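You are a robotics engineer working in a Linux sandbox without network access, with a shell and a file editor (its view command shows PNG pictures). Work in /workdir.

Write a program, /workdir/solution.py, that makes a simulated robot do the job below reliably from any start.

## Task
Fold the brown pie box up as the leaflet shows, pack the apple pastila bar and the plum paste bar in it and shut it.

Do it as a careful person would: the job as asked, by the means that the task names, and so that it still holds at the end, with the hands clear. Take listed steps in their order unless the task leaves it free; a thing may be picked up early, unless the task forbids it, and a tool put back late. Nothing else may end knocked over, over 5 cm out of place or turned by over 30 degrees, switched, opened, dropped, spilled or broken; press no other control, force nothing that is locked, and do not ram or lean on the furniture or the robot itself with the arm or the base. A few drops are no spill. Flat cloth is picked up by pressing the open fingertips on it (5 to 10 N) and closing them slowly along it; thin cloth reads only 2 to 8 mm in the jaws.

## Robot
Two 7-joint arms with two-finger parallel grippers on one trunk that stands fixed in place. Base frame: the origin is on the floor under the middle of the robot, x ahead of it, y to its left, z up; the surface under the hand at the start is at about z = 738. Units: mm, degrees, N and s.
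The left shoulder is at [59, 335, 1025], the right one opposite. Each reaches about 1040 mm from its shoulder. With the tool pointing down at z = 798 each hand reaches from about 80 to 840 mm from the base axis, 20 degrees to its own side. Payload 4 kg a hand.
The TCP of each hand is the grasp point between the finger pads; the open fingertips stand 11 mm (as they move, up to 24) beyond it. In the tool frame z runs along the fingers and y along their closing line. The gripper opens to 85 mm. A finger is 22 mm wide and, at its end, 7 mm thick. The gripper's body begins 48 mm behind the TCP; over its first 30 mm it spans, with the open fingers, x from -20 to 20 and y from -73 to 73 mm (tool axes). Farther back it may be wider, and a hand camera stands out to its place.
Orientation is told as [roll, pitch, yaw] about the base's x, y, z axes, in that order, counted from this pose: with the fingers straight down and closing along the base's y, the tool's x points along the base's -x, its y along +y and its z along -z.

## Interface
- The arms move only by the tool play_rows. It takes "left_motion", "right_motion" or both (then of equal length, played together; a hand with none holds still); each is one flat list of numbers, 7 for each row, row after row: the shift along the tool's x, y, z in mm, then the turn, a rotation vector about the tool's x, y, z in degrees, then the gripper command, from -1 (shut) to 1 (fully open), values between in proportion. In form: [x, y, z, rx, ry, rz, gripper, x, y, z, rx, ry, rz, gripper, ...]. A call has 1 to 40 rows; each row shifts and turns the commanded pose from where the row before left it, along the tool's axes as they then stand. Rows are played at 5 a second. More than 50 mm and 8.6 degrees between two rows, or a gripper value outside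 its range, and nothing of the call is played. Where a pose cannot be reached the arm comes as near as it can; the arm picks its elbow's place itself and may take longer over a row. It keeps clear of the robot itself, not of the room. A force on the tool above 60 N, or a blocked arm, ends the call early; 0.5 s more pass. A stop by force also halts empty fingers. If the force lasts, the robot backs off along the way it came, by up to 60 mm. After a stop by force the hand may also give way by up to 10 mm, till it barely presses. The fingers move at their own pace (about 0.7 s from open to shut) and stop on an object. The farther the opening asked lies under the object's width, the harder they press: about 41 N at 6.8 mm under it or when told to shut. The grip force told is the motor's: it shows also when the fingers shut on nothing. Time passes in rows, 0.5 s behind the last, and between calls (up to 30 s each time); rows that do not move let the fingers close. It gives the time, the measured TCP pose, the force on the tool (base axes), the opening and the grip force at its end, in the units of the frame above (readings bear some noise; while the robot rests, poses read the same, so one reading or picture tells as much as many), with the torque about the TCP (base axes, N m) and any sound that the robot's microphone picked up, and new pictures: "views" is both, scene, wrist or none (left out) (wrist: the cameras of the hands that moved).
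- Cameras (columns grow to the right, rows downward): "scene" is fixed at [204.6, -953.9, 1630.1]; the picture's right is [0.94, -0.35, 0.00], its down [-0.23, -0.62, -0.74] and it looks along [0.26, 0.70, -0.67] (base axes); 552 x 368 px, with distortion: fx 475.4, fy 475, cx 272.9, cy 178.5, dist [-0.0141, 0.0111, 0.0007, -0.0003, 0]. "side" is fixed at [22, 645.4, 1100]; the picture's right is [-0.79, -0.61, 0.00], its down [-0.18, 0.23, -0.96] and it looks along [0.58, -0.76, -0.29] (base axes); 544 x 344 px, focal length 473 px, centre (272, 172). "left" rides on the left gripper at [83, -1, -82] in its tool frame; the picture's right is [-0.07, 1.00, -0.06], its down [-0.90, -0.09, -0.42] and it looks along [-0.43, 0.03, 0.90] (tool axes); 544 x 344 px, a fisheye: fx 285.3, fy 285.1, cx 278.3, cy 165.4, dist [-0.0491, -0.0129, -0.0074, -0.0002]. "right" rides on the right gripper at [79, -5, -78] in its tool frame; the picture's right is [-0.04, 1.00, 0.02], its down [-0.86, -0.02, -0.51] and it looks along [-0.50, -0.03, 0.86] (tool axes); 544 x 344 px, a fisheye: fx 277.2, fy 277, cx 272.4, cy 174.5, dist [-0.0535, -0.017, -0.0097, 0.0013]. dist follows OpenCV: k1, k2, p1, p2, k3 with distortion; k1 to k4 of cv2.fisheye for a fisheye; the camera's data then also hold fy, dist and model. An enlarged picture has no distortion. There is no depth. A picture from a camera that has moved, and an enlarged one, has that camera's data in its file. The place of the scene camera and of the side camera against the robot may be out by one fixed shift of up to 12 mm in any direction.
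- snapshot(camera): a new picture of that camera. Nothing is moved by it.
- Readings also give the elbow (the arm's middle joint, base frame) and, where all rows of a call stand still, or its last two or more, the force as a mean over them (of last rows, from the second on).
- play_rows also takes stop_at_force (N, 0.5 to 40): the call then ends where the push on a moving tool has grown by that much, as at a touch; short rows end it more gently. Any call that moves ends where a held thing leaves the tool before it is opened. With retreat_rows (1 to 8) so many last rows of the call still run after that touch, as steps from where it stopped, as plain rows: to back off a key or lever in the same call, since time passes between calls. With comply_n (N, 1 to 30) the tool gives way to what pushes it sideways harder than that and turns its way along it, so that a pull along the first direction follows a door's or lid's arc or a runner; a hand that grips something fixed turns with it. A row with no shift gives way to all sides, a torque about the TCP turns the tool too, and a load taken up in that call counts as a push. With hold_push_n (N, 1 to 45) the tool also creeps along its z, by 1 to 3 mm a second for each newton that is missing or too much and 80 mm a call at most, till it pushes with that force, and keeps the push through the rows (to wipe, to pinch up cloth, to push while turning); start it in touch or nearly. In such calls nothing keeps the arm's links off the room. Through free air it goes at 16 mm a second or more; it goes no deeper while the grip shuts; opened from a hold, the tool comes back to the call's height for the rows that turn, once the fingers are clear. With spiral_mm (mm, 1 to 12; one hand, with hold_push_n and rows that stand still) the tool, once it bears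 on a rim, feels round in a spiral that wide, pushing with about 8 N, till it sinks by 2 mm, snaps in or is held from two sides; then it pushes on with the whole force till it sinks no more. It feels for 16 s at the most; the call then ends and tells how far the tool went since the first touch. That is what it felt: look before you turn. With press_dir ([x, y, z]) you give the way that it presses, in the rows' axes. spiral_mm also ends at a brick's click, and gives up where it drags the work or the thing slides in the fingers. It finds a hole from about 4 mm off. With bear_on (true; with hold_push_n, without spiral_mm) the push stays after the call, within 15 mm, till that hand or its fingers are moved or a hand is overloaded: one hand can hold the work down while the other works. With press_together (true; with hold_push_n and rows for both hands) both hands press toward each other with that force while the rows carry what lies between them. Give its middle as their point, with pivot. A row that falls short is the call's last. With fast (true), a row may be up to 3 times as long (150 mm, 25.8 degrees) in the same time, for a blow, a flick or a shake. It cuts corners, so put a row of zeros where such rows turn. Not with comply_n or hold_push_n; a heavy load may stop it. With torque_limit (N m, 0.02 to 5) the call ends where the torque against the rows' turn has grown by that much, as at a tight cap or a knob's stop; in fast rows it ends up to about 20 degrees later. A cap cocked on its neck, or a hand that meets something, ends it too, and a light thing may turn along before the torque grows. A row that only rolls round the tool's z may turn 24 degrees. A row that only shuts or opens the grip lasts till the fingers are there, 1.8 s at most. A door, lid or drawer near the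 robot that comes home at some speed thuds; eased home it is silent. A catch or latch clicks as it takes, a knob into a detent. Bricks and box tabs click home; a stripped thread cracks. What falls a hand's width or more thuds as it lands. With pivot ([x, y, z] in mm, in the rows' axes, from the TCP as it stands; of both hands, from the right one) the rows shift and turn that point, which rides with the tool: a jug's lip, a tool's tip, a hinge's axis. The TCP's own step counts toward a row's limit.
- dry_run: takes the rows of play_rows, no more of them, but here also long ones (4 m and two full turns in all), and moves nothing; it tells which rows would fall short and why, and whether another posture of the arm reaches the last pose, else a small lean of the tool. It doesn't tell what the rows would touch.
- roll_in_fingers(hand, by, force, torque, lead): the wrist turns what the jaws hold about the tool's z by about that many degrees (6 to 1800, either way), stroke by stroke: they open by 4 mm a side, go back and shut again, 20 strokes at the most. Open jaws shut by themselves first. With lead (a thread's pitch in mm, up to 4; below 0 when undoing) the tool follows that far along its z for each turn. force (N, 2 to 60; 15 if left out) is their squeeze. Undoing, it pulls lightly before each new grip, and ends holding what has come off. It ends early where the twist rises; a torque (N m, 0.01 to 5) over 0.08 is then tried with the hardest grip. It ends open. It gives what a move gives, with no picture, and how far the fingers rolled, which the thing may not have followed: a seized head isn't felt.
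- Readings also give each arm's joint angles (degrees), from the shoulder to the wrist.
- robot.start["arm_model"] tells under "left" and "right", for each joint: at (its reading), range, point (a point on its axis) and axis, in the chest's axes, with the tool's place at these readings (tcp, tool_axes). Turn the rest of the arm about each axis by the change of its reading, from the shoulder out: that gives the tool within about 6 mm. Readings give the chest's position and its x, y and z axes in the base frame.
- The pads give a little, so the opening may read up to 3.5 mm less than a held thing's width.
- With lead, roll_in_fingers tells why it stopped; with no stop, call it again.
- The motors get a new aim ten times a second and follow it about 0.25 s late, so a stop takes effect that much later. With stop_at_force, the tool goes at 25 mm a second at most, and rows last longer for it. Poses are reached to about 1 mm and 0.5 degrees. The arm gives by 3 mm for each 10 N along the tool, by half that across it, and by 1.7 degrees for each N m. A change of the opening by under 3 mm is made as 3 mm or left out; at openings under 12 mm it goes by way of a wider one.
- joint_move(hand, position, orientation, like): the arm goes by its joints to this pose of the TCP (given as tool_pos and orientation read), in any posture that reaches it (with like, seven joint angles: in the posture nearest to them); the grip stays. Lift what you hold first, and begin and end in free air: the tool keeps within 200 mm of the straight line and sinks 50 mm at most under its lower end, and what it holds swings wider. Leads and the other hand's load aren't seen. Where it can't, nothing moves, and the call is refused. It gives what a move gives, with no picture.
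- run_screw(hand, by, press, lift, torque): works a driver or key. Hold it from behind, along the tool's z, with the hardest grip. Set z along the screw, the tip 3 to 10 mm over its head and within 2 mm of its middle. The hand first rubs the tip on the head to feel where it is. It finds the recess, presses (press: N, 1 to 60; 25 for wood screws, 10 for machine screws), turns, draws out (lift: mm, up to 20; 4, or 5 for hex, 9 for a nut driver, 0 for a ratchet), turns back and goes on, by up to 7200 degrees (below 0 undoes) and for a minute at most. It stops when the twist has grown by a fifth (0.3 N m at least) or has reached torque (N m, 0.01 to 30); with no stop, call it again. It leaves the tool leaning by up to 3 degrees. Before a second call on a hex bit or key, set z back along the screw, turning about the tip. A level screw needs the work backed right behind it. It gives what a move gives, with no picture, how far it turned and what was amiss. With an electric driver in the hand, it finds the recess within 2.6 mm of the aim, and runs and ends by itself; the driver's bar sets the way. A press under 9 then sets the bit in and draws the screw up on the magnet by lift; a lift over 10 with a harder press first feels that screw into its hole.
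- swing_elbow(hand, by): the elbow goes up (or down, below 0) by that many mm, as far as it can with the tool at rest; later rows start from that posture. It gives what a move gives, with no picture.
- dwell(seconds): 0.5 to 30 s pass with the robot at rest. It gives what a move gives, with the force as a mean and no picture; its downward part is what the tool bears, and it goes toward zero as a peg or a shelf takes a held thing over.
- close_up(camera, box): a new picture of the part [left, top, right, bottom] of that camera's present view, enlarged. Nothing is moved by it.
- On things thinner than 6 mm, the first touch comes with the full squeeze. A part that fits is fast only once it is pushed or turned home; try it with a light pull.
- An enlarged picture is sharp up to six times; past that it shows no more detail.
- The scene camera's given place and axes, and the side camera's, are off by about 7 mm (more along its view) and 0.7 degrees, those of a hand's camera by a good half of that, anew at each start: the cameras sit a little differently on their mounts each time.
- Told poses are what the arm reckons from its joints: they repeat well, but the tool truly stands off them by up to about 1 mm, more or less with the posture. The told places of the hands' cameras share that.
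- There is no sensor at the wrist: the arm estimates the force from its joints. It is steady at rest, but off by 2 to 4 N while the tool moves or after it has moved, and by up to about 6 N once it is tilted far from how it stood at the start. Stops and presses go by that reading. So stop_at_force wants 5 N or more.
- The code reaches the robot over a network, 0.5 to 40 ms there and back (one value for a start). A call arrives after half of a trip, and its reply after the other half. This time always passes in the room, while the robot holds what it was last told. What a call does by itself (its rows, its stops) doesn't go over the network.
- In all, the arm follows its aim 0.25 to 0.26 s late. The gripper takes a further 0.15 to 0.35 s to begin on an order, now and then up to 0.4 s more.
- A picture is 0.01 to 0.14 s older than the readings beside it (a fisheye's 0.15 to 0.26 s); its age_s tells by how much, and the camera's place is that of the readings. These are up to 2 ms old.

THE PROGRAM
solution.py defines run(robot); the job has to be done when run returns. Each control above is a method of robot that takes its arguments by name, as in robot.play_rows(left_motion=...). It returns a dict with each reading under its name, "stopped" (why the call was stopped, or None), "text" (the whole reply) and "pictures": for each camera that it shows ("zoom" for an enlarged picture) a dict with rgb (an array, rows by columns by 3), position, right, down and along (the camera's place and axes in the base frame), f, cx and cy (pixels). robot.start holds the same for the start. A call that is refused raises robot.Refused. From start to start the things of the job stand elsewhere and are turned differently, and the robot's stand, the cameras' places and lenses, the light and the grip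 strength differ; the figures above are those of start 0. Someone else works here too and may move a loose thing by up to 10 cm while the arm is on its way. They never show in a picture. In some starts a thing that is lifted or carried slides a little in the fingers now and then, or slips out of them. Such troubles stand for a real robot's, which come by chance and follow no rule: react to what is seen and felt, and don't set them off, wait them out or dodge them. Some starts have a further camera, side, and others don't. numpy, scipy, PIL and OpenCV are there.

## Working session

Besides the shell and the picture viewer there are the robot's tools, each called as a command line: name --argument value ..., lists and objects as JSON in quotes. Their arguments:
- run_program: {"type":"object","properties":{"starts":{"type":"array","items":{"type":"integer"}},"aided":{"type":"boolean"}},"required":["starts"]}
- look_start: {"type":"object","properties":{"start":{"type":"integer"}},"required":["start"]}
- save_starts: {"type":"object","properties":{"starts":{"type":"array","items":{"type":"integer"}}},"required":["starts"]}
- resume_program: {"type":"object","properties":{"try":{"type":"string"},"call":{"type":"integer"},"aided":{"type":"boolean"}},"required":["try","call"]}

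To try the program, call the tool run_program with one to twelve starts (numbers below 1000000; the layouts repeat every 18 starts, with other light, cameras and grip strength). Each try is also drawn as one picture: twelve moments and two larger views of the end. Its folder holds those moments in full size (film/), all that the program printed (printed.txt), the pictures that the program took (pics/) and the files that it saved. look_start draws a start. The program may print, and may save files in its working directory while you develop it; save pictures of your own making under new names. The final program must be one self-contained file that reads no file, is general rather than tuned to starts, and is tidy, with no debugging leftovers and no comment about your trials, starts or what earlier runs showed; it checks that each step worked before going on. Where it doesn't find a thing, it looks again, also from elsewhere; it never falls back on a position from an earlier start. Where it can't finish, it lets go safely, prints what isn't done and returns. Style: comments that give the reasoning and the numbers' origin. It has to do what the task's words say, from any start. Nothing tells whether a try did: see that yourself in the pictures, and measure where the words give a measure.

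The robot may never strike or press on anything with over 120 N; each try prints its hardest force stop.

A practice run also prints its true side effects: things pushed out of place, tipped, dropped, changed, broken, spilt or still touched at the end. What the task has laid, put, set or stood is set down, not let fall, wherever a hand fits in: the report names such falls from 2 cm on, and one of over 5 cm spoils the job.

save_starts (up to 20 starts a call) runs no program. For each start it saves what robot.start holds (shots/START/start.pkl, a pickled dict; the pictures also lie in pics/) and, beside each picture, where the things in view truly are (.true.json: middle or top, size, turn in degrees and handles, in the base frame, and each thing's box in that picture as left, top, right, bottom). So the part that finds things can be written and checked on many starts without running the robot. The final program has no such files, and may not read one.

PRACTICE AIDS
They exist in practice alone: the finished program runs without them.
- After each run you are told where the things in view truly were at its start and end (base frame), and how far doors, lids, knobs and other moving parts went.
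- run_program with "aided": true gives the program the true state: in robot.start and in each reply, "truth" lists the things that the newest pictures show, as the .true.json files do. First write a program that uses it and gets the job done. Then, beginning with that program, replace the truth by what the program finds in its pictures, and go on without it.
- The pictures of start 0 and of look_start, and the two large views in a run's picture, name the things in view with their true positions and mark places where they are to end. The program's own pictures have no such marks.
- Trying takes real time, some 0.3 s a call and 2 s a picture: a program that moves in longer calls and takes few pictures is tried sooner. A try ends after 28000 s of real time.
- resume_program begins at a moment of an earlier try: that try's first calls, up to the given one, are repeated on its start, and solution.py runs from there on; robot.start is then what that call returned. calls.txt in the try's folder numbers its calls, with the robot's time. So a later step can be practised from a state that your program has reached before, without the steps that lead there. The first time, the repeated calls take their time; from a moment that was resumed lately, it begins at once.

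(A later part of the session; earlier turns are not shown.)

run_program --starts '[144,145,146,147,148,149,150,151,152]'

```text
start 144: the program ran to its end; ended at 820 s after 259 calls; force stops 0; side effects: none; picture: runs/107_start144/film.png
truly, at the start (base frame, mm): brown pie box middle [591.0, -141.0, 740.0], turned 132.0 degrees; apple pastila bar middle [536.0, 229.0, 757.0], turned 19.0 degrees; brown pie box inside top [590.0, -142.0, 741.0], turned 132.0 degrees; plum paste bar middle [516.0, 316.0, 757.0], turned 11.0 degrees; sweets board middle [539.0, 281.0, 744.0], turned -76.0 degrees; brown pie box back wall middle [514.0, -210.0, 740.0], turned to -0.0 degrees (shut 90.0, open 0.0); brown pie box lid middle [442.0, -277.0, 740.0], turned to 0.0 degrees (shut 90.0, open 0.0); brown pie box left back ear middle [581.0, -282.0, 740.0], turned to 0.0 degrees (shut 90.0, open 0.0); brown pie box right back ear middle [449.0, -138.0, 740.0], turned to 0.0 degrees (shut 90.0, open 0.0); brown pie box left lid wing middle [498.0, -343.0, 740.0], turned to 0.0 degrees (shut 90.0, open 0.0); brown pie box right lid wing middle [381.0, -215.0, 740.0], turned to 0.0 degrees (shut 90.0, open 0.0); brown pie box lid flap middle [373.0, -340.0, 740.0], turned to 0.0 degrees (shut 90.0, open 0.0); brown pie box left side middle [657.0, -213.0, 740.0], turned to -0.0 degrees (shut 90.0, open 0.0); brown pie box right side middle [525.0, -68.0, 740.0], turned to -0.0 degrees (shut 90.0, open 0.0); brown pie box front wall middle [667.0, -71.0, 740.0], turned to -0.0 degrees (shut 90.0, open 0.0); brown pie box right front ear middle [600.0, 0.0, 740.0], turned to -0.0 degrees (shut 90.0, open 0.0)
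truly, at the end (base frame, mm): brown pie box middle [541.0, -127.0, 740.0], turned 166.0 degrees; apple pastila bar middle [550.0, -94.0, 752.0], turned -13.0 degrees; brown pie box inside top [540.0, -129.0, 741.0], turned 166.0 degrees; plum paste bar middle [536.0, -148.0, 752.0], turned -13.0 degrees; sweets board middle [539.0, 281.0, 744.0], turned -76.0 degrees; orange t-shirt middle [613.0, -600.0, 770.0], its own corners (two of the hem, then the upper outer ends) [[621.0, -679.0, 740.0], [609.0, -608.0, 739.0], [709.0, -547.0, 739.0], [538.0, -659.0, 739.0]], the middle of its top edge [632.0, -516.0, 743.0], 21% lying open; brown pie box back wall middle [522.0, -203.0, 766.0], turned to 87.6 degrees (shut 90.0, open 0.0); brown pie box right back ear middle [481.0, -189.0, 766.0], turned to 89.5 degrees (shut 90.0, open 0.0); brown pie box left back ear middle [565.0, -210.0, 766.0], turned to 89.4 degrees (shut 90.0, open 0.0); brown pie box lid middle [539.0, -134.0, 792.0], turned to 92.2 degrees (shut 90.0, open 0.0); brown pie box right lid wing middle [476.0, -115.0, 772.0], turned to 95.0 degrees (shut 90.0, open 0.0)
truly, parts that move: brown pie box back wall turns from 90 (shut) to 0 (open) degrees: -0 at the start, -1.6 to 90.5 on the way, 87.6 at the end; brown pie box lid turns from 90 (shut) to 0 (open) degrees: 0 at the start, -2.1 to 92.2 on the way, 92.2 at the end; brown pie box left back ear turns from 90 (shut) to 0 (open) degrees: 0 at the start, -77.3 to 150 on the way, 89.4 at the end; brown pie box right back ear turns from 90 (shut) to 0 (open) degrees: 0 at the start, -78.9 to 150.5 on the way, 89.5 at the end; brown pie box left lid wing turns from 90 (shut) to 0 (open) degrees: 0 at the start, 0 to 172 on the way, 94.8 at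 the end; brown pie box right lid wing turns from 90 (shut) to 0 (open) degrees: 0 at the start, -0.5 to 172 on the way, 95 at the end; brown pie box lid flap turns from 90 (shut) to 0 (open) degrees: 0 at the start, -1.3 to 101.9 on the way, 87.5 at the end; brown pie box left side turns from 90 (shut) to 0 (open) degrees: -0 at the start, -0 to 160.7 on the way, 89.6 at the end
The box is folded, packed and shut.

start 145: the program ran to its end; ended at 853 s after 267 calls; force stops 0; side effects: none; picture: runs/107_start145/film.png
truly, at the start (base frame, mm): brown pie box middle [605.0, -243.0, 743.0], turned 147.0 degrees; apple pastila bar middle [727.0, 136.0, 762.0], turned -122.0 degrees; brown pie box inside top [604.0, -245.0, 744.0], turned 147.0 degrees; plum paste bar middle [769.0, 92.0, 762.0], turned -124.0 degrees; brown pie box right back ear middle [467.0, -280.0, 743.0], turned to 0.0 degrees (shut 90.0, open 0.0); brown pie box right side middle [526.0, -191.0, 743.0], turned to -0.0 degrees (shut 90.0, open 0.0); brown pie box back wall middle [547.0, -333.0, 743.0], turned to -0.0 degrees (shut 90.0, open 0.0); brown pie box right lid wing middle [418.0, -374.0, 743.0], turned to 0.0 degrees (shut 90.0, open 0.0); brown pie box right front ear middle [584.0, -103.0, 743.0], turned to -0.0 degrees (shut 90.0, open 0.0); brown pie box lid middle [491.0, -418.0, 743.0], turned to 0.0 degrees (shut 90.0, open 0.0); brown pie box left back ear middle [627.0, -385.0, 743.0], turned to 0.0 degrees (shut 90.0, open 0.0); brown pie box front wall middle [664.0, -154.0, 743.0], turned to -0.0 degrees (shut 90.0, open 0.0); brown pie box left side middle [685.0, -296.0, 743.0], turned to -0.0 degrees (shut 90.0, open 0.0); brown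 pie box wall top middle [680.0, -131.0, 743.0], turned to -0.0 degrees (shut 90.0, open 0.0); brown pie box left lid wing middle [560.0, -467.0, 743.0], turned to 0.0 degrees (shut 90.0, open 0.0); brown pie box inner wall middle [695.0, -107.0, 743.0], turned to 0.0 degrees (shut 90.0, open 0.0)
truly, at the end (base frame, mm): brown pie box middle [560.0, -126.0, 743.0], turned 172.0 degrees; apple pastila bar middle [565.0, -84.0, 755.0], turned 172.0 degrees; brown pie box inside top [559.0, -127.0, 744.0], turned 172.0 degrees; plum paste bar middle [558.0, -145.0, 755.0], turned 173.0 degrees; brown pie box right back ear middle [506.0, -198.0, 768.0], turned to 89.4 degrees (shut 90.0, open 0.0); brown pie box back wall middle [549.0, -208.0, 768.0], turned to 87.5 degrees (shut 90.0, open 0.0); brown pie box left back ear middle [592.0, -209.0, 768.0], turned to 89.4 degrees (shut 90.0, open 0.0); orange t-shirt middle [646.0, -748.0, 773.0], its own corners (two of the hem, then the upper outer ends) [[647.0, -827.0, 743.0], [642.0, -755.0, 743.0], [747.0, -703.0, 743.0], [567.0, -799.0, 743.0]], the middle of its top edge [672.0, -665.0, 746.0], 21% lying open; brown pie box lid middle [559.0, -133.0, 792.0], turned to 92.6 degrees (shut 90.0, open 0.0); brown pie box right lid wing middle [495.0, -121.0, 774.0], turned to 94.7 degrees (shut 90.0, open 0.0)
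truly, parts that move: brown pie box right back ear turns from 90 (shut) to 0 (open) degrees: 0 at the start, -78.9 to 149.8 on the way, 89.4 at the end; brown pie box right side turns from 90 (shut) to 0 (open) degrees: -0 at the start, -0 to 161.3 on the way, 89.7 at the end; brown pie box back wall turns from 90 (shut) to 0 (open) degrees: -0 at the start, -1.8 to 90.5 on the way, 87.5 at the end; brown pie box right lid wing turns from 90 (shut) to 0 (open) degrees: 0 at the start, -0.6 to 172 on the way, 94.7 at the end; brown pie box right front ear turns from 90 (shut) to 0 (open) degrees: -0 at the start, -78.9 to 149.9 on the way, 89.5 at the end; brown pie box lid turns from 90 (shut) to 0 (open) degrees: 0 at the start, -2.1 to 92.6 on the way, 92.6 at the end; brown pie box left back ear turns from 90 (shut) to 0 (open) degrees: 0 at the start, -74.5 to 150.5 on the way, 89.4 at the end; brown pie box front wall turns from 90 (shut) to 0 (open) degrees: -0 at the start, -0.3 to 90.6 on the way, 89.4 at the end
The box is folded, packed and shut.

start 146: the program ran to its end; ended at 818 s after 262 calls; force stops 0; side effects: none; picture: runs/107_start146/film.png
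truly, at the start (base frame, mm): brown pie box middle [652.0, -207.0, 747.0], turned 160.0 degrees; apple pastila bar middle [515.0, 112.0, 765.0], turned -18.0 degrees; brown pie box inside top [652.0, -209.0, 748.0], turned 160.0 degrees; plum paste bar middle [530.0, 178.0, 765.0], turned -5.0 degrees; brown pie box right back ear middle [520.0, -262.0, 747.0], turned to 0.0 degrees (shut 90.0, open 0.0); brown pie box back wall middle [618.0, -301.0, 747.0], turned to -0.0 degrees (shut 90.0, open 0.0); brown pie box right side middle [553.0, -171.0, 747.0], turned to -0.0 degrees (shut 90.0, open 0.0); brown pie box right lid wing middle [496.0, -360.0, 747.0], turned to 0.0 degrees (shut 90.0, open 0.0); brown pie box lid middle [586.0, -389.0, 747.0], turned to -0.0 degrees (shut 90.0, open 0.0); sweets board middle [515.0, 156.0, 751.0], turned -107.0 degrees; brown pie box right front ear middle [586.0, -80.0, 747.0], turned to -0.0 degrees (shut 90.0, open 0.0); brown pie box left back ear middle [719.0, -335.0, 747.0], turned to 0.0 degrees (shut 90.0, open 0.0); brown pie box front wall middle [686.0, -114.0, 747.0], turned to -0.0 degrees (shut 90.0, open 0.0); brown pie box left lid wing middle [674.0, -425.0, 747.0], turned to 0.0 degrees (shut 90.0, open 0.0); brown pie box left side middle [752.0, -244.0, 747.0], turned to -0.0 degrees (shut 90.0, open 0.0); brown pie box lid flap middle [556.0, -473.0, 747.0], turned to 0.0 degrees (shut 90.0, open 0.0)
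truly, at the end (base frame, mm): brown pie box middle [571.0, -120.0, 747.0], turned 169.0 degrees; apple pastila bar middle [577.0, -90.0, 759.0], turned -12.0 degrees; brown pie box inside top [570.0, -122.0, 748.0], turned 169.0 degrees; plum paste bar middle [565.0, -148.0, 759.0], turned -11.0 degrees; sweets board middle [515.0, 156.0, 751.0], turned -107.0 degrees; orange t-shirt middle [680.0, -653.0, 777.0], its own corners (two of the hem, then the upper outer ends) [[690.0, -732.0, 747.0], [677.0, -660.0, 746.0], [775.0, -597.0, 746.0], [607.0, -713.0, 746.0]], the middle of its top edge [696.0, -568.0, 750.0], 21% lying open; brown pie box right back ear middle [510.0, -178.0, 775.0], turned to 89.5 degrees (shut 90.0, open 0.0); brown pie box back wall middle [557.0, -191.0, 775.0], turned to 87.8 degrees (shut 90.0, open 0.0); brown pie box left back ear middle [606.0, -196.0, 775.0], turned to 89.5 degrees (shut 90.0, open 0.0); brown pie box lid middle [569.0, -127.0, 803.0], turned to 92.7 degrees (shut 90.0, open 0.0); brown pie box right lid wing middle [500.0, -111.0, 781.0], turned to 95.3 degrees (shut 90.0, open 0.0)
truly, parts that move: brown pie box right back ear turns from 90 (shut) to 0 (open) degrees: 0 at the start, -78.9 to 150.2 on the way, 89.5 at the end; brown pie box back wall turns from 90 (shut) to 0 (open) degrees: -0 at the start, -1.6 to 90.5 on the way, 87.8 at the end; brown pie box right side turns from 90 (shut) to 0 (open) degrees: -0 at the start, -0 to 161.8 on the way, 89.4 at the end; brown pie box right lid wing turns from 90 (shut) to 0 (open) degrees: 0 at the start, 0 to 172 on the way, 95.3 at the end; brown pie box lid turns from 90 (shut) to 0 (open) degrees: -0 at the start, -1.8 to 92.7 on the way, 92.7 at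 the end; brown pie box right front ear turns from 90 (shut) to 0 (open) degrees: -0 at the start, -78.9 to 149.7 on the way, 89.6 at the end; brown pie box left back ear turns from 90 (shut) to 0 (open) degrees: 0 at the start, -77.8 to 149.9 on the way, 89.5 at the end; brown pie box front wall turns from 90 (shut) to 0 (open) degrees: -0 at the start, -0.6 to 90.5 on the way, 89.5 at the end
The box is folded, packed and shut.

start 147: the program ran to its end; ended at 802 s after 257 calls; force stops 0; side effects: none; picture: runs/107_start147/film.png
truly, at the start (base frame, mm): brown pie box middle [613.0, -145.0, 749.0], turned 173.0 degrees; apple pastila bar middle [686.0, 161.0, 768.0], turned 30.0 degrees; brown pie box inside top [612.0, -146.0, 751.0], turned 173.0 degrees; plum paste bar middle [645.0, 226.0, 768.0], turned 55.0 degrees; brown pie box right back ear middle [498.0, -232.0, 749.0], turned to 0.0 degrees (shut 90.0, open 0.0); brown pie box right side middle [510.0, -132.0, 749.0], turned to -0.0 degrees (shut 90.0, open 0.0); brown pie box back wall middle [600.0, -245.0, 749.0], turned to -0.0 degrees (shut 90.0, open 0.0); brown pie box right lid wing middle [496.0, -332.0, 749.0], turned to 0.0 degrees (shut 90.0, open 0.0); brown pie box lid middle [589.0, -340.0, 749.0], turned to 0.0 degrees (shut 90.0, open 0.0); brown pie box right front ear middle [522.0, -32.0, 749.0], turned to -0.0 degrees (shut 90.0, open 0.0); brown pie box front wall middle [625.0, -45.0, 749.0], turned to -0.0 degrees (shut 90.0, open 0.0); brown pie box left back ear middle [703.0, -257.0, 749.0], turned to 0.0 degrees (shut 90.0, open 0.0); brown pie box left side middle [716.0, -157.0, 749.0], turned to -0.0 degrees (shut 90.0, open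 0.0); brown pie box wall top middle [628.0, -15.0, 749.0], turned to -0.0 degrees (shut 90.0, open 0.0); brown pie box left lid wing middle [681.0, -354.0, 749.0], turned to 0.0 degrees (shut 90.0, open 0.0); brown pie box lid flap middle [578.0, -430.0, 749.0], turned to 0.0 degrees (shut 90.0, open 0.0)
truly, at the end (base frame, mm): brown pie box middle [552.0, -129.0, 749.0], turned 168.0 degrees; apple pastila bar middle [560.0, -95.0, 761.0], turned -13.0 degrees; brown pie box inside top [552.0, -131.0, 751.0], turned 168.0 degrees; plum paste bar middle [547.0, -154.0, 761.0], turned -12.0 degrees; orange t-shirt middle [616.0, -623.0, 779.0], its own corners (two of the hem, then the upper outer ends) [[618.0, -702.0, 749.0], [612.0, -630.0, 749.0], [717.0, -578.0, 749.0], [537.0, -675.0, 749.0]], the middle of its top edge [642.0, -541.0, 753.0], 21% lying open; brown pie box back wall middle [537.0, -203.0, 776.0], turned to 87.6 degrees (shut 90.0, open 0.0); brown pie box right back ear middle [490.0, -189.0, 776.0], turned to 89.5 degrees (shut 90.0, open 0.0); brown pie box left back ear middle [585.0, -209.0, 776.0], turned to 89.5 degrees (shut 90.0, open 0.0); sweets board middle [679.0, 206.0, 754.0], turned 131.0 degrees; brown pie box lid middle [551.0, -136.0, 801.0], turned to 93.0 degrees (shut 90.0, open 0.0); brown pie box right lid wing middle [482.0, -119.0, 781.0], turned to 95.0 degrees (shut 90.0, open 0.0); brown pie box right side middle [476.0, -113.0, 776.0], turned to 89.5 degrees (shut 90.0, open 0.0)
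truly, parts that move: brown pie box right back ear turns from 90 (shut) to 0 (open) degrees: 0 at the start, -78.9 to 149.8 on the way, 89.5 at the end; brown pie box right side turns from 90 (shut) to 0 (open) degrees: -0 at the start, -0 to 161.5 on the way, 89.5 at the end; brown pie box back wall turns from 90 (shut) to 0 (open) degrees: -0 at the start, -1.6 to 90.5 on the way, 87.6 at the end; brown pie box right lid wing turns from 90 (shut) to 0 (open) degrees: 0 at the start, -0.1 to 172 on the way, 95 at the end; brown pie box lid turns from 90 (shut) to 0 (open) degrees: 0 at the start, -4.1 to 93 on the way, 93 at the end; brown pie box right front ear turns from 90 (shut) to 0 (open) degrees: -0 at the start, -78.9 to 149.9 on the way, 89.6 at the end; brown pie box front wall turns from 90 (shut) to 0 (open) degrees: -0 at the start, -1.2 to 90.5 on the way, 89.5 at the end; brown pie box left back ear turns from 90 (shut) to 0 (open) degrees: 0 at the start, -78.1 to 149.6 on the way, 89.5 at the end
The box is folded, packed and shut.

start 148: the program ran to its end; ended at 812 s after 256 calls; force stops 0; side effects: none; picture: runs/107_start148/film.png
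truly, at the start (base frame, mm): brown pie box middle [680.0, -194.0, 732.0], turned 179.0 degrees; apple pastila bar middle [569.0, 233.0, 750.0], turned -116.0 degrees; brown pie box inside top [680.0, -196.0, 734.0], turned 179.0 degrees; plum paste bar middle [617.0, 182.0, 750.0], turned 73.0 degrees; sweets board middle [593.0, 212.0, 737.0], turned -35.0 degrees; brown pie box right back ear middle [584.0, -292.0, 732.0], turned to 0.0 degrees (shut 90.0, open 0.0); brown pie box right side middle [585.0, -193.0, 732.0], turned to -0.0 degrees (shut 90.0, open 0.0); brown pie box right lid wing middle [593.0, -390.0, 732.0], turned to 0.0 degrees (shut 90.0, open 0.0); brown pie box back wall middle [679.0, -294.0, 732.0], turned to -0.0 degrees (shut 90.0, open 0.0); brown pie box right front ear middle [587.0, -94.0, 732.0], turned to -0.0 degrees (shut 90.0, open 0.0); brown pie box lid middle [677.0, -389.0, 732.0], turned to 0.0 degrees (shut 90.0, open 0.0); brown pie box front wall middle [682.0, -94.0, 732.0], turned to -0.0 degrees (shut 90.0, open 0.0); brown pie box lid flap middle [676.0, -479.0, 732.0], turned to 0.0 degrees (shut 90.0, open 0.0); brown pie box inner wall middle [683.0, -39.0, 732.0], turned to 0.0 degrees (shut 90.0, open 0.0); brown pie box wall top middle [682.0, -66.0, 732.0], turned to -0.0 degrees (shut 90.0, open 0.0); brown pie box left back ear middle [774.0, -295.0, 732.0], turned to 0.0 degrees (shut 90.0, open 0.0)
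truly, at the end (base frame, mm): brown pie box middle [571.0, -129.0, 732.0], turned 172.0 degrees; apple pastila bar middle [577.0, -93.0, 744.0], turned 173.0 degrees; brown pie box inside top [571.0, -131.0, 734.0], turned 172.0 degrees; plum paste bar middle [568.0, -154.0, 744.0], turned -8.0 degrees; sweets board middle [593.0, 212.0, 737.0], turned -35.0 degrees; orange t-shirt middle [684.0, -638.0, 762.0], its own corners (two of the hem, then the upper outer ends) [[690.0, -717.0, 732.0], [681.0, -645.0, 732.0], [782.0, -587.0, 732.0], [608.0, -694.0, 732.0]], the middle of its top edge [706.0, -554.0, 736.0], 21% lying open; brown pie box right back ear middle [519.0, -195.0, 757.0], turned to 89.4 degrees (shut 90.0, open 0.0); brown pie box back wall middle [561.0, -205.0, 757.0], turned to 87.5 degrees (shut 90.0, open 0.0); brown pie box left back ear middle [605.0, -207.0, 757.0], turned to 89.4 degrees (shut 90.0, open 0.0); brown pie box lid middle [571.0, -136.0, 780.0], turned to 93.6 degrees (shut 90.0, open 0.0)
truly, parts that move: brown pie box right back ear turns from 90 (shut) to 0 (open) degrees: 0 at the start, -78.9 to 151.1 on the way, 89.4 at the end; brown pie box right side turns from 90 (shut) to 0 (open) degrees: -0 at the start, -0 to 161.3 on the way, 89.7 at the end; brown pie box right lid wing turns from 90 (shut) to 0 (open) degrees: 0 at the start, -0.8 to 172 on the way, 94.9 at the end; brown pie box back wall turns from 90 (shut) to 0 (open) degrees: -0 at the start, -1.5 to 90.5 on the way, 87.5 at the end; brown pie box right front ear turns from 90 (shut) to 0 (open) degrees: -0 at the start, -78.9 to 149.7 on the way, 89.5 at the end; brown pie box lid turns from 90 (shut) to 0 (open) degrees: 0 at the start, -2.5 to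 93.6 on the way, 93.6 at the end; brown pie box front wall turns from 90 (shut) to 0 (open) degrees: -0 at the start, -0.2 to 90.6 on the way, 89.4 at the end; brown pie box lid flap turns from 90 (shut) to 0 (open) degrees: 0 at the start, -1.5 to 108.3 on the way, 86.1 at the end
The box is folded, packed and shut.

start 149: the program ran to its end; ended at 851 s after 265 calls; force stops 0; side effects: none; picture: runs/107_start149/film.png
truly, at the start (base frame, mm): brown pie box middle [588.0, 8.0, 742.0], turned -131.0 degrees; apple pastila bar middle [655.0, 350.0, 760.0], turned -167.0 degrees; brown pie box inside top [589.0, 7.0, 743.0], turned -131.0 degrees; plum paste bar middle [593.0, 422.0, 760.0], turned 43.0 degrees; orange t-shirt middle [745.0, -522.0, 772.0], its own corners (two of the hem, then the upper outer ends) [[758.0, -600.0, 742.0], [742.0, -530.0, 742.0], [837.0, -462.0, 741.0], [675.0, -585.0, 741.0]], the middle of its top edge [758.0, -437.0, 745.0], 21% lying open; sweets board middle [626.0, 372.0, 747.0], turned -47.0 degrees; brown pie box inner wall middle [468.0, 113.0, 742.0], turned to 0.0 degrees (shut 90.0, open 0.0); brown pie box left front ear middle [586.0, 158.0, 742.0], turned to -0.0 degrees (shut 90.0, open 0.0); brown pie box wall top middle [491.0, 93.0, 742.0], turned to -0.0 degrees (shut 90.0, open 0.0); brown pie box front wall middle [514.0, 73.0, 742.0], turned to -0.0 degrees (shut 90.0, open 0.0); brown pie box left side middle [662.0, 92.0, 742.0], turned to -0.0 degrees (shut 90.0, open 0.0); brown pie box right front ear middle [440.0, -10.0, 742.0], turned to -0.0 degrees (shut 90.0, open 0.0)
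truly, at the end (base frame, mm): brown pie box middle [611.0, -87.0, 742.0], turned 178.0 degrees; apple pastila bar middle [613.0, -56.0, 754.0], turned 177.0 degrees; brown pie box inside top [611.0, -88.0, 743.0], turned 178.0 degrees; plum paste bar middle [612.0, -115.0, 754.0], turned -2.0 degrees; sweets board middle [626.0, 372.0, 747.0], turned -47.0 degrees; orange t-shirt middle [745.0, -522.0, 772.0], its own corners (two of the hem, then the upper outer ends) [[758.0, -600.0, 742.0], [742.0, -530.0, 742.0], [837.0, -462.0, 741.0], [675.0, -585.0, 741.0]], the middle of its top edge [758.0, -437.0, 745.0], 21% lying open; brown pie box right back ear middle [553.0, -153.0, 769.0], turned to 89.5 degrees (shut 90.0, open 0.0)
truly, parts that move: brown pie box inner wall turns from 90 (shut) to 0 (open) degrees: 0 at the start, 0 to 126.3 on the way, 89.7 at the end; brown pie box left front ear turns from 90 (shut) to 0 (open) degrees: -0 at the start, -77.5 to 150.6 on the way, 89.6 at the end; brown pie box wall top turns from 90 (shut) to 0 (open) degrees: -0 at the start, -0.2 to 94.9 on the way, 89.5 at the end; brown pie box front wall turns from 90 (shut) to 0 (open) degrees: -0 at the start, -1.1 to 90.5 on the way, 89.5 at the end; brown pie box left side turns from 90 (shut) to 0 (open) degrees: -0 at the start, -0 to 160.9 on the way, 89.7 at the end; brown pie box right front ear turns from 90 (shut) to 0 (open) degrees: -0 at the start, -78.9 to 149.7 on the way, 89.6 at the end; brown pie box right back ear turns from 90 (shut) to 0 (open) degrees: 0 at the start, -78.9 to 149.6 on the way, 89.5 at the end; brown pie box right side turns from 90 (shut) to 0 (open) degrees: -0 at the start, -0 to 161.7 on the way, 89.8 at the end
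The box is folded, packed and shut.

start 150: the program ran to its end; ended at 818 s after 257 calls; force stops 0; side effects: none; picture: runs/107_start150/film.png
truly, at the start (base frame, mm): brown pie box middle [443.0, -267.0, 739.0], turned 167.0 degrees; apple pastila bar middle [410.0, 18.0, 756.0], turned -79.0 degrees; brown pie box inside top [443.0, -269.0, 740.0], turned 167.0 degrees; plum paste bar middle [493.0, 55.0, 756.0], turned -77.0 degrees; sweets board middle [450.0, 27.0, 743.0], turned 3.0 degrees; brown pie box lid middle [396.0, -478.0, 739.0], turned to 0.0 degrees (shut 90.0, open 0.0); brown pie box back wall middle [419.0, -375.0, 739.0], turned to -0.0 degrees (shut 90.0, open 0.0); brown pie box left lid wing middle [486.0, -502.0, 739.0], turned to 0.0 degrees (shut 90.0, open 0.0); brown pie box left back ear middle [521.0, -396.0, 739.0], turned to 0.0 degrees (shut 90.0, open 0.0); brown pie box right lid wing middle [305.0, -461.0, 739.0], turned to 0.0 degrees (shut 90.0, open 0.0); brown pie box right back ear middle [318.0, -351.0, 739.0], turned to 0.0 degrees (shut 90.0, open 0.0); brown pie box lid flap middle [374.0, -576.0, 739.0], turned to 0.0 degrees (shut 90.0, open 0.0); brown pie box inner wall middle [481.0, -99.0, 739.0], turned to -0.0 degrees (shut 90.0, open 0.0); brown pie box wall top middle [474.0, -129.0, 739.0], turned to -0.0 degrees (shut 90.0, open 0.0); brown pie box left side middle [545.0, -289.0, 739.0], turned to -0.0 degrees (shut 90.0, open 0.0); pie box leaflet middle [701.0, -343.0, 870.0], turned -105.0 degrees
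truly, at the end (base frame, mm): brown pie box middle [508.0, -208.0, 739.0], turned 156.0 degrees; apple pastila bar middle [527.0, -170.0, 751.0], turned -24.0 degrees; brown pie box inside top [507.0, -209.0, 740.0], turned 156.0 degrees; plum paste bar middle [502.0, -225.0, 751.0], turned -23.0 degrees; brown pie box back wall middle [474.0, -285.0, 766.0], turned to 87.7 degrees (shut 90.0, open 0.0); brown pie box left back ear middle [519.0, -300.0, 766.0], turned to 89.5 degrees (shut 90.0, open 0.0); brown pie box right back ear middle [432.0, -262.0, 766.0], turned to 89.5 degrees (shut 90.0, open 0.0); pie box leaflet middle [701.0, -343.0, 870.0], turned -105.0 degrees; brown pie box lid middle [505.0, -214.0, 792.0], turned to 93.1 degrees (shut 90.0, open 0.0); brown pie box left lid wing middle [571.0, -239.0, 771.0], turned to 95.1 degrees (shut 90.0, open 0.0); brown pie box left side middle [578.0, -238.0, 766.0], turned to 89.6 degrees (shut 90.0, open 0.0); brown pie box right lid wing middle [442.0, -183.0, 771.0], turned to 95.3 degrees (shut 90.0, open 0.0); brown pie box right side middle [437.0, -177.0, 766.0], turned to 89.6 degrees (shut 90.0, open 0.0); orange t-shirt middle [441.0, -793.0, 769.0], its own corners (two of the hem, then the upper outer ends) [[438.0, -872.0, 739.0], [436.0, -799.0, 739.0], [543.0, -753.0, 738.0], [359.0, -840.0, 738.0]], the middle of its top edge [471.0, -712.0, 742.0], 21% lying open; brown pie box wall top middle [540.0, -134.0, 793.0], turned to 89.9 degrees (shut 90.0, open 0.0); brown pie box lid flap middle [537.0, -141.0, 768.0], turned to 86.7 degrees (shut 90.0, open 0.0)
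truly, parts that move: brown pie box lid turns from 90 (shut) to 0 (open) degrees: 0 at the start, -2.3 to 93.1 on the way, 93.1 at the end; brown pie box back wall turns from 90 (shut) to 0 (open) degrees: -0 at the start, -2.2 to 90.5 on the way, 87.7 at the end; brown pie box left lid wing turns from 90 (shut) to 0 (open) degrees: 0 at the start, 0 to 172 on the way, 95.1 at the end; brown pie box left back ear turns from 90 (shut) to 0 (open) degrees: 0 at the start, -78.3 to 149.8 on the way, 89.5 at the end; brown pie box right lid wing turns from 90 (shut) to 0 (open) degrees: 0 at the start, -0.2 to 172 on the way, 95.3 at the end; brown pie box right back ear turns from 90 (shut) to 0 (open) degrees: 0 at the start, -78.9 to 150.2 on the way, 89.5 at the end; brown pie box lid flap turns from 90 (shut) to 0 (open) degrees: 0 at the start, -1.5 to 100.4 on the way, 86.7 at the end; brown pie box inner wall turns from 90 (shut) to 0 (open) degrees: -0 at the start, -0 to 126.3 on the way, 89.4 at the end
The box is folded, packed and shut.

start 151: the program ran to its end; ended at 889 s after 277 calls; force stops 0; side effects: none; picture: runs/107_start151/film.png
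truly, at the start (base frame, mm): brown pie box middle [484.0, -354.0, 737.0], turned 171.0 degrees; apple pastila bar middle [504.0, 49.0, 755.0], turned 75.0 degrees; brown pie box inside top [484.0, -355.0, 739.0], turned 171.0 degrees; plum paste bar middle [583.0, 68.0, 755.0], turned 74.0 degrees; brown pie box back wall middle [469.0, -456.0, 737.0], turned to -0.0 degrees (shut 90.0, open 0.0); brown pie box right back ear middle [362.0, -440.0, 737.0], turned to 0.0 degrees (shut 90.0, open 0.0); brown pie box right side middle [377.0, -337.0, 737.0], turned to -0.0 degrees (shut 90.0, open 0.0); brown pie box lid middle [454.0, -553.0, 737.0], turned to 0.0 degrees (shut 90.0, open 0.0); brown pie box left back ear middle [576.0, -472.0, 737.0], turned to 0.0 degrees (shut 90.0, open 0.0); brown pie box left side middle [592.0, -370.0, 737.0], turned to -0.0 degrees (shut 90.0, open 0.0); brown pie box right lid wing middle [357.0, -542.0, 737.0], turned to 0.0 degrees (shut 90.0, open 0.0); brown pie box left lid wing middle [550.0, -571.0, 737.0], turned to 0.0 degrees (shut 90.0, open 0.0); brown pie box front wall middle [500.0, -251.0, 737.0], turned to -0.0 degrees (shut 90.0, open 0.0); brown pie box right front ear middle [393.0, -233.0, 737.0], turned to -0.0 degrees (shut 90.0, open 0.0); brown pie box wall top middle [504.0, -222.0, 737.0], turned to -0.0 degrees (shut 90.0, open 0.0); brown pie box lid flap middle [440.0, -646.0, 737.0], turned to 0.0 degrees (shut 90.0, open 0.0)
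truly, at the end (base frame, mm): brown pie box middle [529.0, -193.0, 737.0], turned 170.0 degrees; apple pastila bar middle [538.0, -156.0, 749.0], turned 169.0 degrees; brown pie box inside top [529.0, -195.0, 739.0], turned 170.0 degrees; plum paste bar middle [526.0, -214.0, 749.0], turned 170.0 degrees; brown pie box right back ear middle [463.0, -257.0, 763.0], turned to 89.5 degrees (shut 90.0, open 0.0); brown pie box back wall middle [515.0, -271.0, 763.0], turned to 87.6 degrees (shut 90.0, open 0.0); brown pie box left back ear middle [569.0, -276.0, 763.0], turned to 89.5 degrees (shut 90.0, open 0.0); brown pie box lid middle [528.0, -200.0, 788.0], turned to 93.2 degrees (shut 90.0, open 0.0); brown pie box right lid wing middle [453.0, -184.0, 768.0], turned to 95.2 degrees (shut 90.0, open 0.0); brown pie box right side middle [448.0, -178.0, 763.0], turned to 89.7 degrees (shut 90.0, open 0.0); brown pie box left lid wing middle [604.0, -211.0, 768.0], turned to 94.9 degrees (shut 90.0, open 0.0); brown pie box left side middle [611.0, -208.0, 763.0], turned to 89.7 degrees (shut 90.0, open 0.0); pie box leaflet middle [827.0, -430.0, 868.0], turned -84.0 degrees; brown pie box wall top middle [543.0, -120.0, 789.0], turned to 88.8 degrees (shut 90.0, open 0.0); sweets board middle [551.0, 56.0, 742.0], turned 178.0 degrees
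truly, parts that move: brown pie box back wall turns from 90 (shut) to 0 (open) degrees: -0 at the start, -1.7 to 90.5 on the way, 87.6 at the end; brown pie box right back ear turns from 90 (shut) to 0 (open) degrees: 0 at the start, -78.9 to 150.5 on the way, 89.5 at the end; brown pie box right side turns from 90 (shut) to 0 (open) degrees: -0 at the start, -0 to 161.6 on the way, 89.7 at the end; brown pie box lid turns from 90 (shut) to 0 (open) degrees: 0 at the start, -2.2 to 93.2 on the way, 93.2 at the end; brown pie box left back ear turns from 90 (shut) to 0 (open) degrees: 0 at the start, -78.9 to 149.9 on the way, 89.5 at the end; brown pie box left side turns from 90 (shut) to 0 (open) degrees: -0 at the start, -0 to 161.2 on the way, 89.7 at the end; brown pie box right lid wing turns from 90 (shut) to 0 (open) degrees: 0 at the start, 0 to 172 on the way, 95.2 at the end; brown pie box left lid wing turns from 90 (shut) to 0 (open) degrees: 0 at the start, 0 to 172 on the way, 94.9 at the end
The box is folded, packed and shut.

start 152: the program ran to its end; ended at 799 s after 256 calls; force stops 0; side effects: none; picture: runs/107_start152/film.png
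truly, at the start (base frame, mm): brown pie box middle [518.0, -302.0, 733.0], turned 167.0 degrees; apple pastila bar middle [575.0, 62.0, 751.0], turned 170.0 degrees; brown pie box inside top [517.0, -304.0, 734.0], turned 167.0 degrees; plum paste bar middle [577.0, -4.0, 751.0], turned -4.0 degrees; sweets board middle [580.0, 48.0, 738.0], turned -100.0 degrees; brown pie box right side middle [414.0, -278.0, 733.0], turned to -0.0 degrees (shut 90.0, open 0.0); brown pie box right back ear middle [392.0, -375.0, 733.0], turned to 0.0 degrees (shut 90.0, open 0.0); brown pie box back wall middle [495.0, -399.0, 733.0], turned to -0.0 degrees (shut 90.0, open 0.0); brown pie box right front ear middle [437.0, -181.0, 733.0], turned to -0.0 degrees (shut 90.0, open 0.0); brown pie box front wall middle [540.0, -206.0, 733.0], turned to -0.0 degrees (shut 90.0, open 0.0); brown pie box wall top middle [547.0, -177.0, 733.0], turned to -0.0 degrees (shut 90.0, open 0.0); brown pie box right lid wing middle [381.0, -472.0, 733.0], turned to 0.0 degrees (shut 90.0, open 0.0); brown pie box left side middle [621.0, -326.0, 733.0], turned to -0.0 degrees (shut 90.0, open 0.0); brown pie box lid middle [474.0, -491.0, 733.0], turned to 0.0 degrees (shut 90.0, open 0.0); brown pie box left back ear middle [599.0, -423.0, 733.0], turned to 0.0 degrees (shut 90.0, open 0.0); brown pie box inner wall middle [553.0, -149.0, 733.0], turned to 0.0 degrees (shut 90.0, open 0.0)
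truly, at the end (base frame, mm): brown pie box middle [520.0, -204.0, 733.0], turned 166.0 degrees; apple pastila bar middle [529.0, -173.0, 745.0], turned 165.0 degrees; brown pie box inside top [520.0, -206.0, 734.0], turned 166.0 degrees; plum paste bar middle [513.0, -230.0, 745.0], turned -14.0 degrees; brown pie box back wall middle [502.0, -276.0, 759.0], turned to 87.7 degrees (shut 90.0, open 0.0); brown pie box right back ear middle [454.0, -259.0, 759.0], turned to 89.5 degrees (shut 90.0, open 0.0); brown pie box left back ear middle [552.0, -284.0, 759.0], turned to 89.5 degrees (shut 90.0, open 0.0); brown pie box lid middle [518.0, -211.0, 783.0], turned to 94.1 degrees (shut 90.0, open 0.0); orange t-shirt middle [528.0, -750.0, 763.0], its own corners (two of the hem, then the upper outer ends) [[526.0, -829.0, 733.0], [524.0, -757.0, 733.0], [631.0, -710.0, 732.0], [447.0, -798.0, 732.0]], the middle of its top edge [558.0, -669.0, 736.0], 21% lying open; brown pie box right lid wing middle [448.0, -190.0, 763.0], turned to 95.1 degrees (shut 90.0, open 0.0); brown pie box right side middle [443.0, -185.0, 759.0], turned to 89.6 degrees (shut 90.0, open 0.0); brown pie box left lid wing middle [590.0, -227.0, 763.0], turned to 94.9 degrees (shut 90.0, open 0.0); brown pie box left side middle [598.0, -224.0, 759.0], turned to 89.6 degrees (shut 90.0, open 0.0); brown pie box wall top middle [537.0, -136.0, 785.0], turned to 88.4 degrees (shut 90.0, open 0.0); brown pie box lid flap middle [535.0, -144.0, 759.0], turned to 85.7 degrees (shut 90.0, open 0.0); brown pie box inner wall middle [536.0, -140.0, 759.0], turned to 90.8 degrees (shut 90.0, open 0.0)
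truly, parts that move: brown pie box right side turns from 90 (shut) to 0 (open) degrees: -0 at the start, -0 to 161.5 on the way, 89.6 at the end; brown pie box right back ear turns from 90 (shut) to 0 (open) degrees: 0 at the start, -78.9 to 150.1 on the way, 89.5 at the end; brown pie box back wall turns from 90 (shut) to 0 (open) degrees: -0 at the start, -1.5 to 90.5 on the way, 87.7 at the end; brown pie box right front ear turns from 90 (shut) to 0 (open) degrees: -0 at the start, -78.9 to 150.1 on the way, 89.6 at the end; brown pie box front wall turns from 90 (shut) to 0 (open) degrees: -0 at the start, -1.1 to 90.5 on the way, 89.5 at the end; brown pie box wall top turns from 90 (shut) to 0 (open) degrees: -0 at the start, -0.2 to 93.3 on the way, 88.4 at the end; brown pie box right lid wing turns from 90 (shut) to 0 (open) degrees: 0 at the start, -0.6 to 172 on the way, 95.1 at the end; brown pie box left side turns from 90 (shut) to 0 (open) degrees: -0 at the start, -0 to 161 on the way, 89.6 at the end
The box is folded, packed and shut.
```

View /workdir/runs/107_start149/film.png

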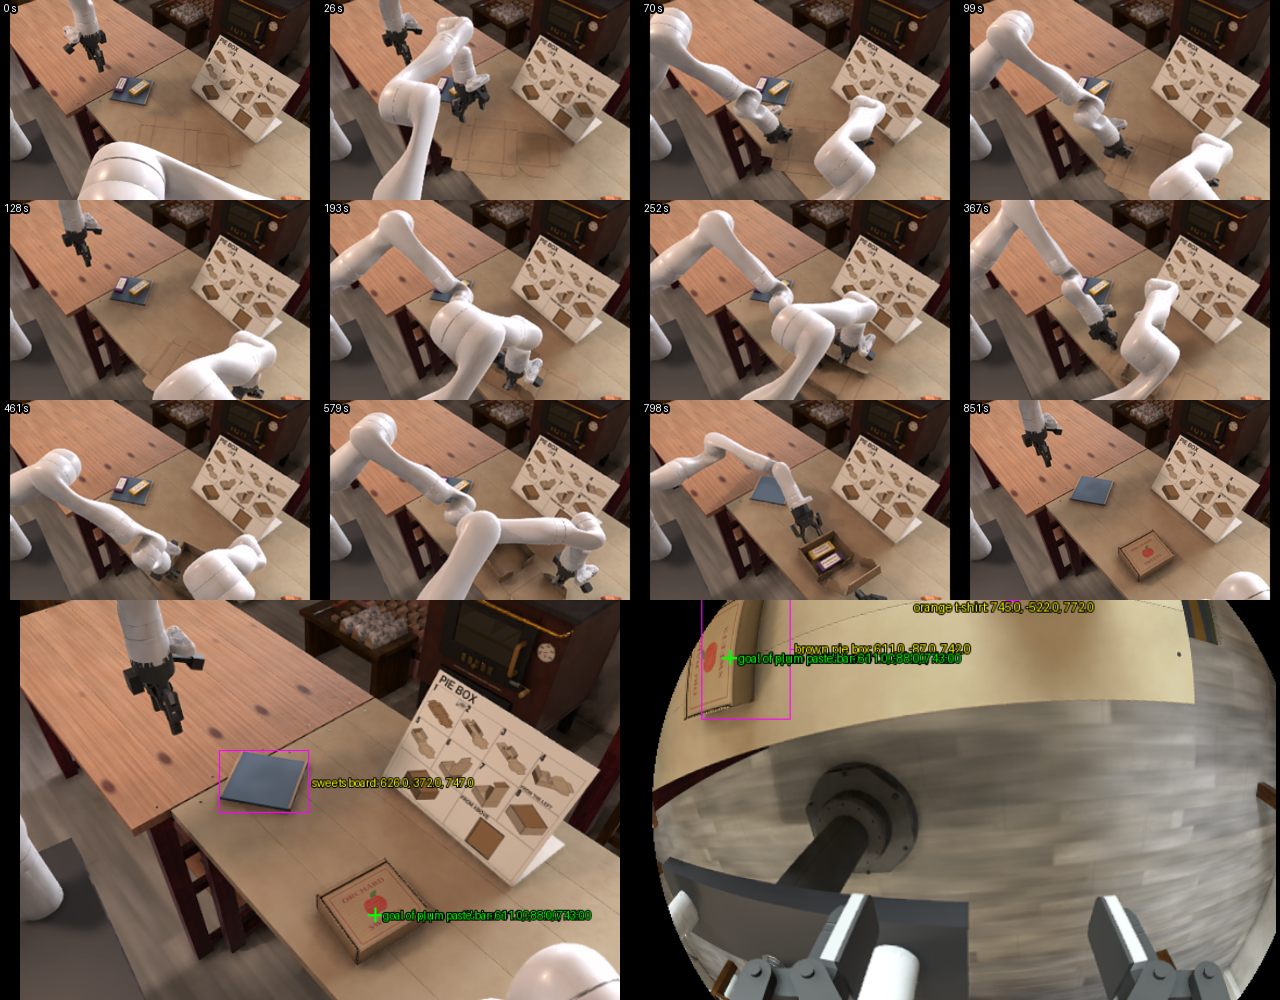

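```bash
cd /workdir
cmp solution.py tmp/final_106.py && echo same; head -5 runs/107_start151/calls.txt | cut -c1-200; for d in runs/106_* runs/107_*; do echo $d $(grep -c -i 'thud' $d/calls.txt) $(grep -c 'stop_at_force' $d/calls.txt) $(ls $d/pics/*left.png | wc -l) $(ls $d/pics/*right.png | wc -l); done
```

```text
same
1 7.7 s joint_move
2 14.9 s joint_move
3 16.6 s play_rows
4 21.4 s play_rows
5 26.7 s play_rows
runs/106_start135 0 0 20 19
runs/106_start136 0 0 20 19
runs/106_start137 0 0 20 17
runs/106_start138 0 0 20 19
runs/106_start139 0 0 20 18
runs/106_start140 0 0 20 17
runs/106_start141 0 0 20 17
runs/106_start142 0 0 20 17
runs/106_start143 0 0 20 19
runs/107_start144 0 0 20 18
runs/107_start145 0 0 20 19
runs/107_start146 0 0 20 18
runs/107_start147 0 0 20 18
runs/107_start148 0 0 20 18
runs/107_start149 0 0 20 19
runs/107_start150 0 0 20 18
runs/107_start151 0 0 20 21
runs/107_start152 0 0 20 18
```

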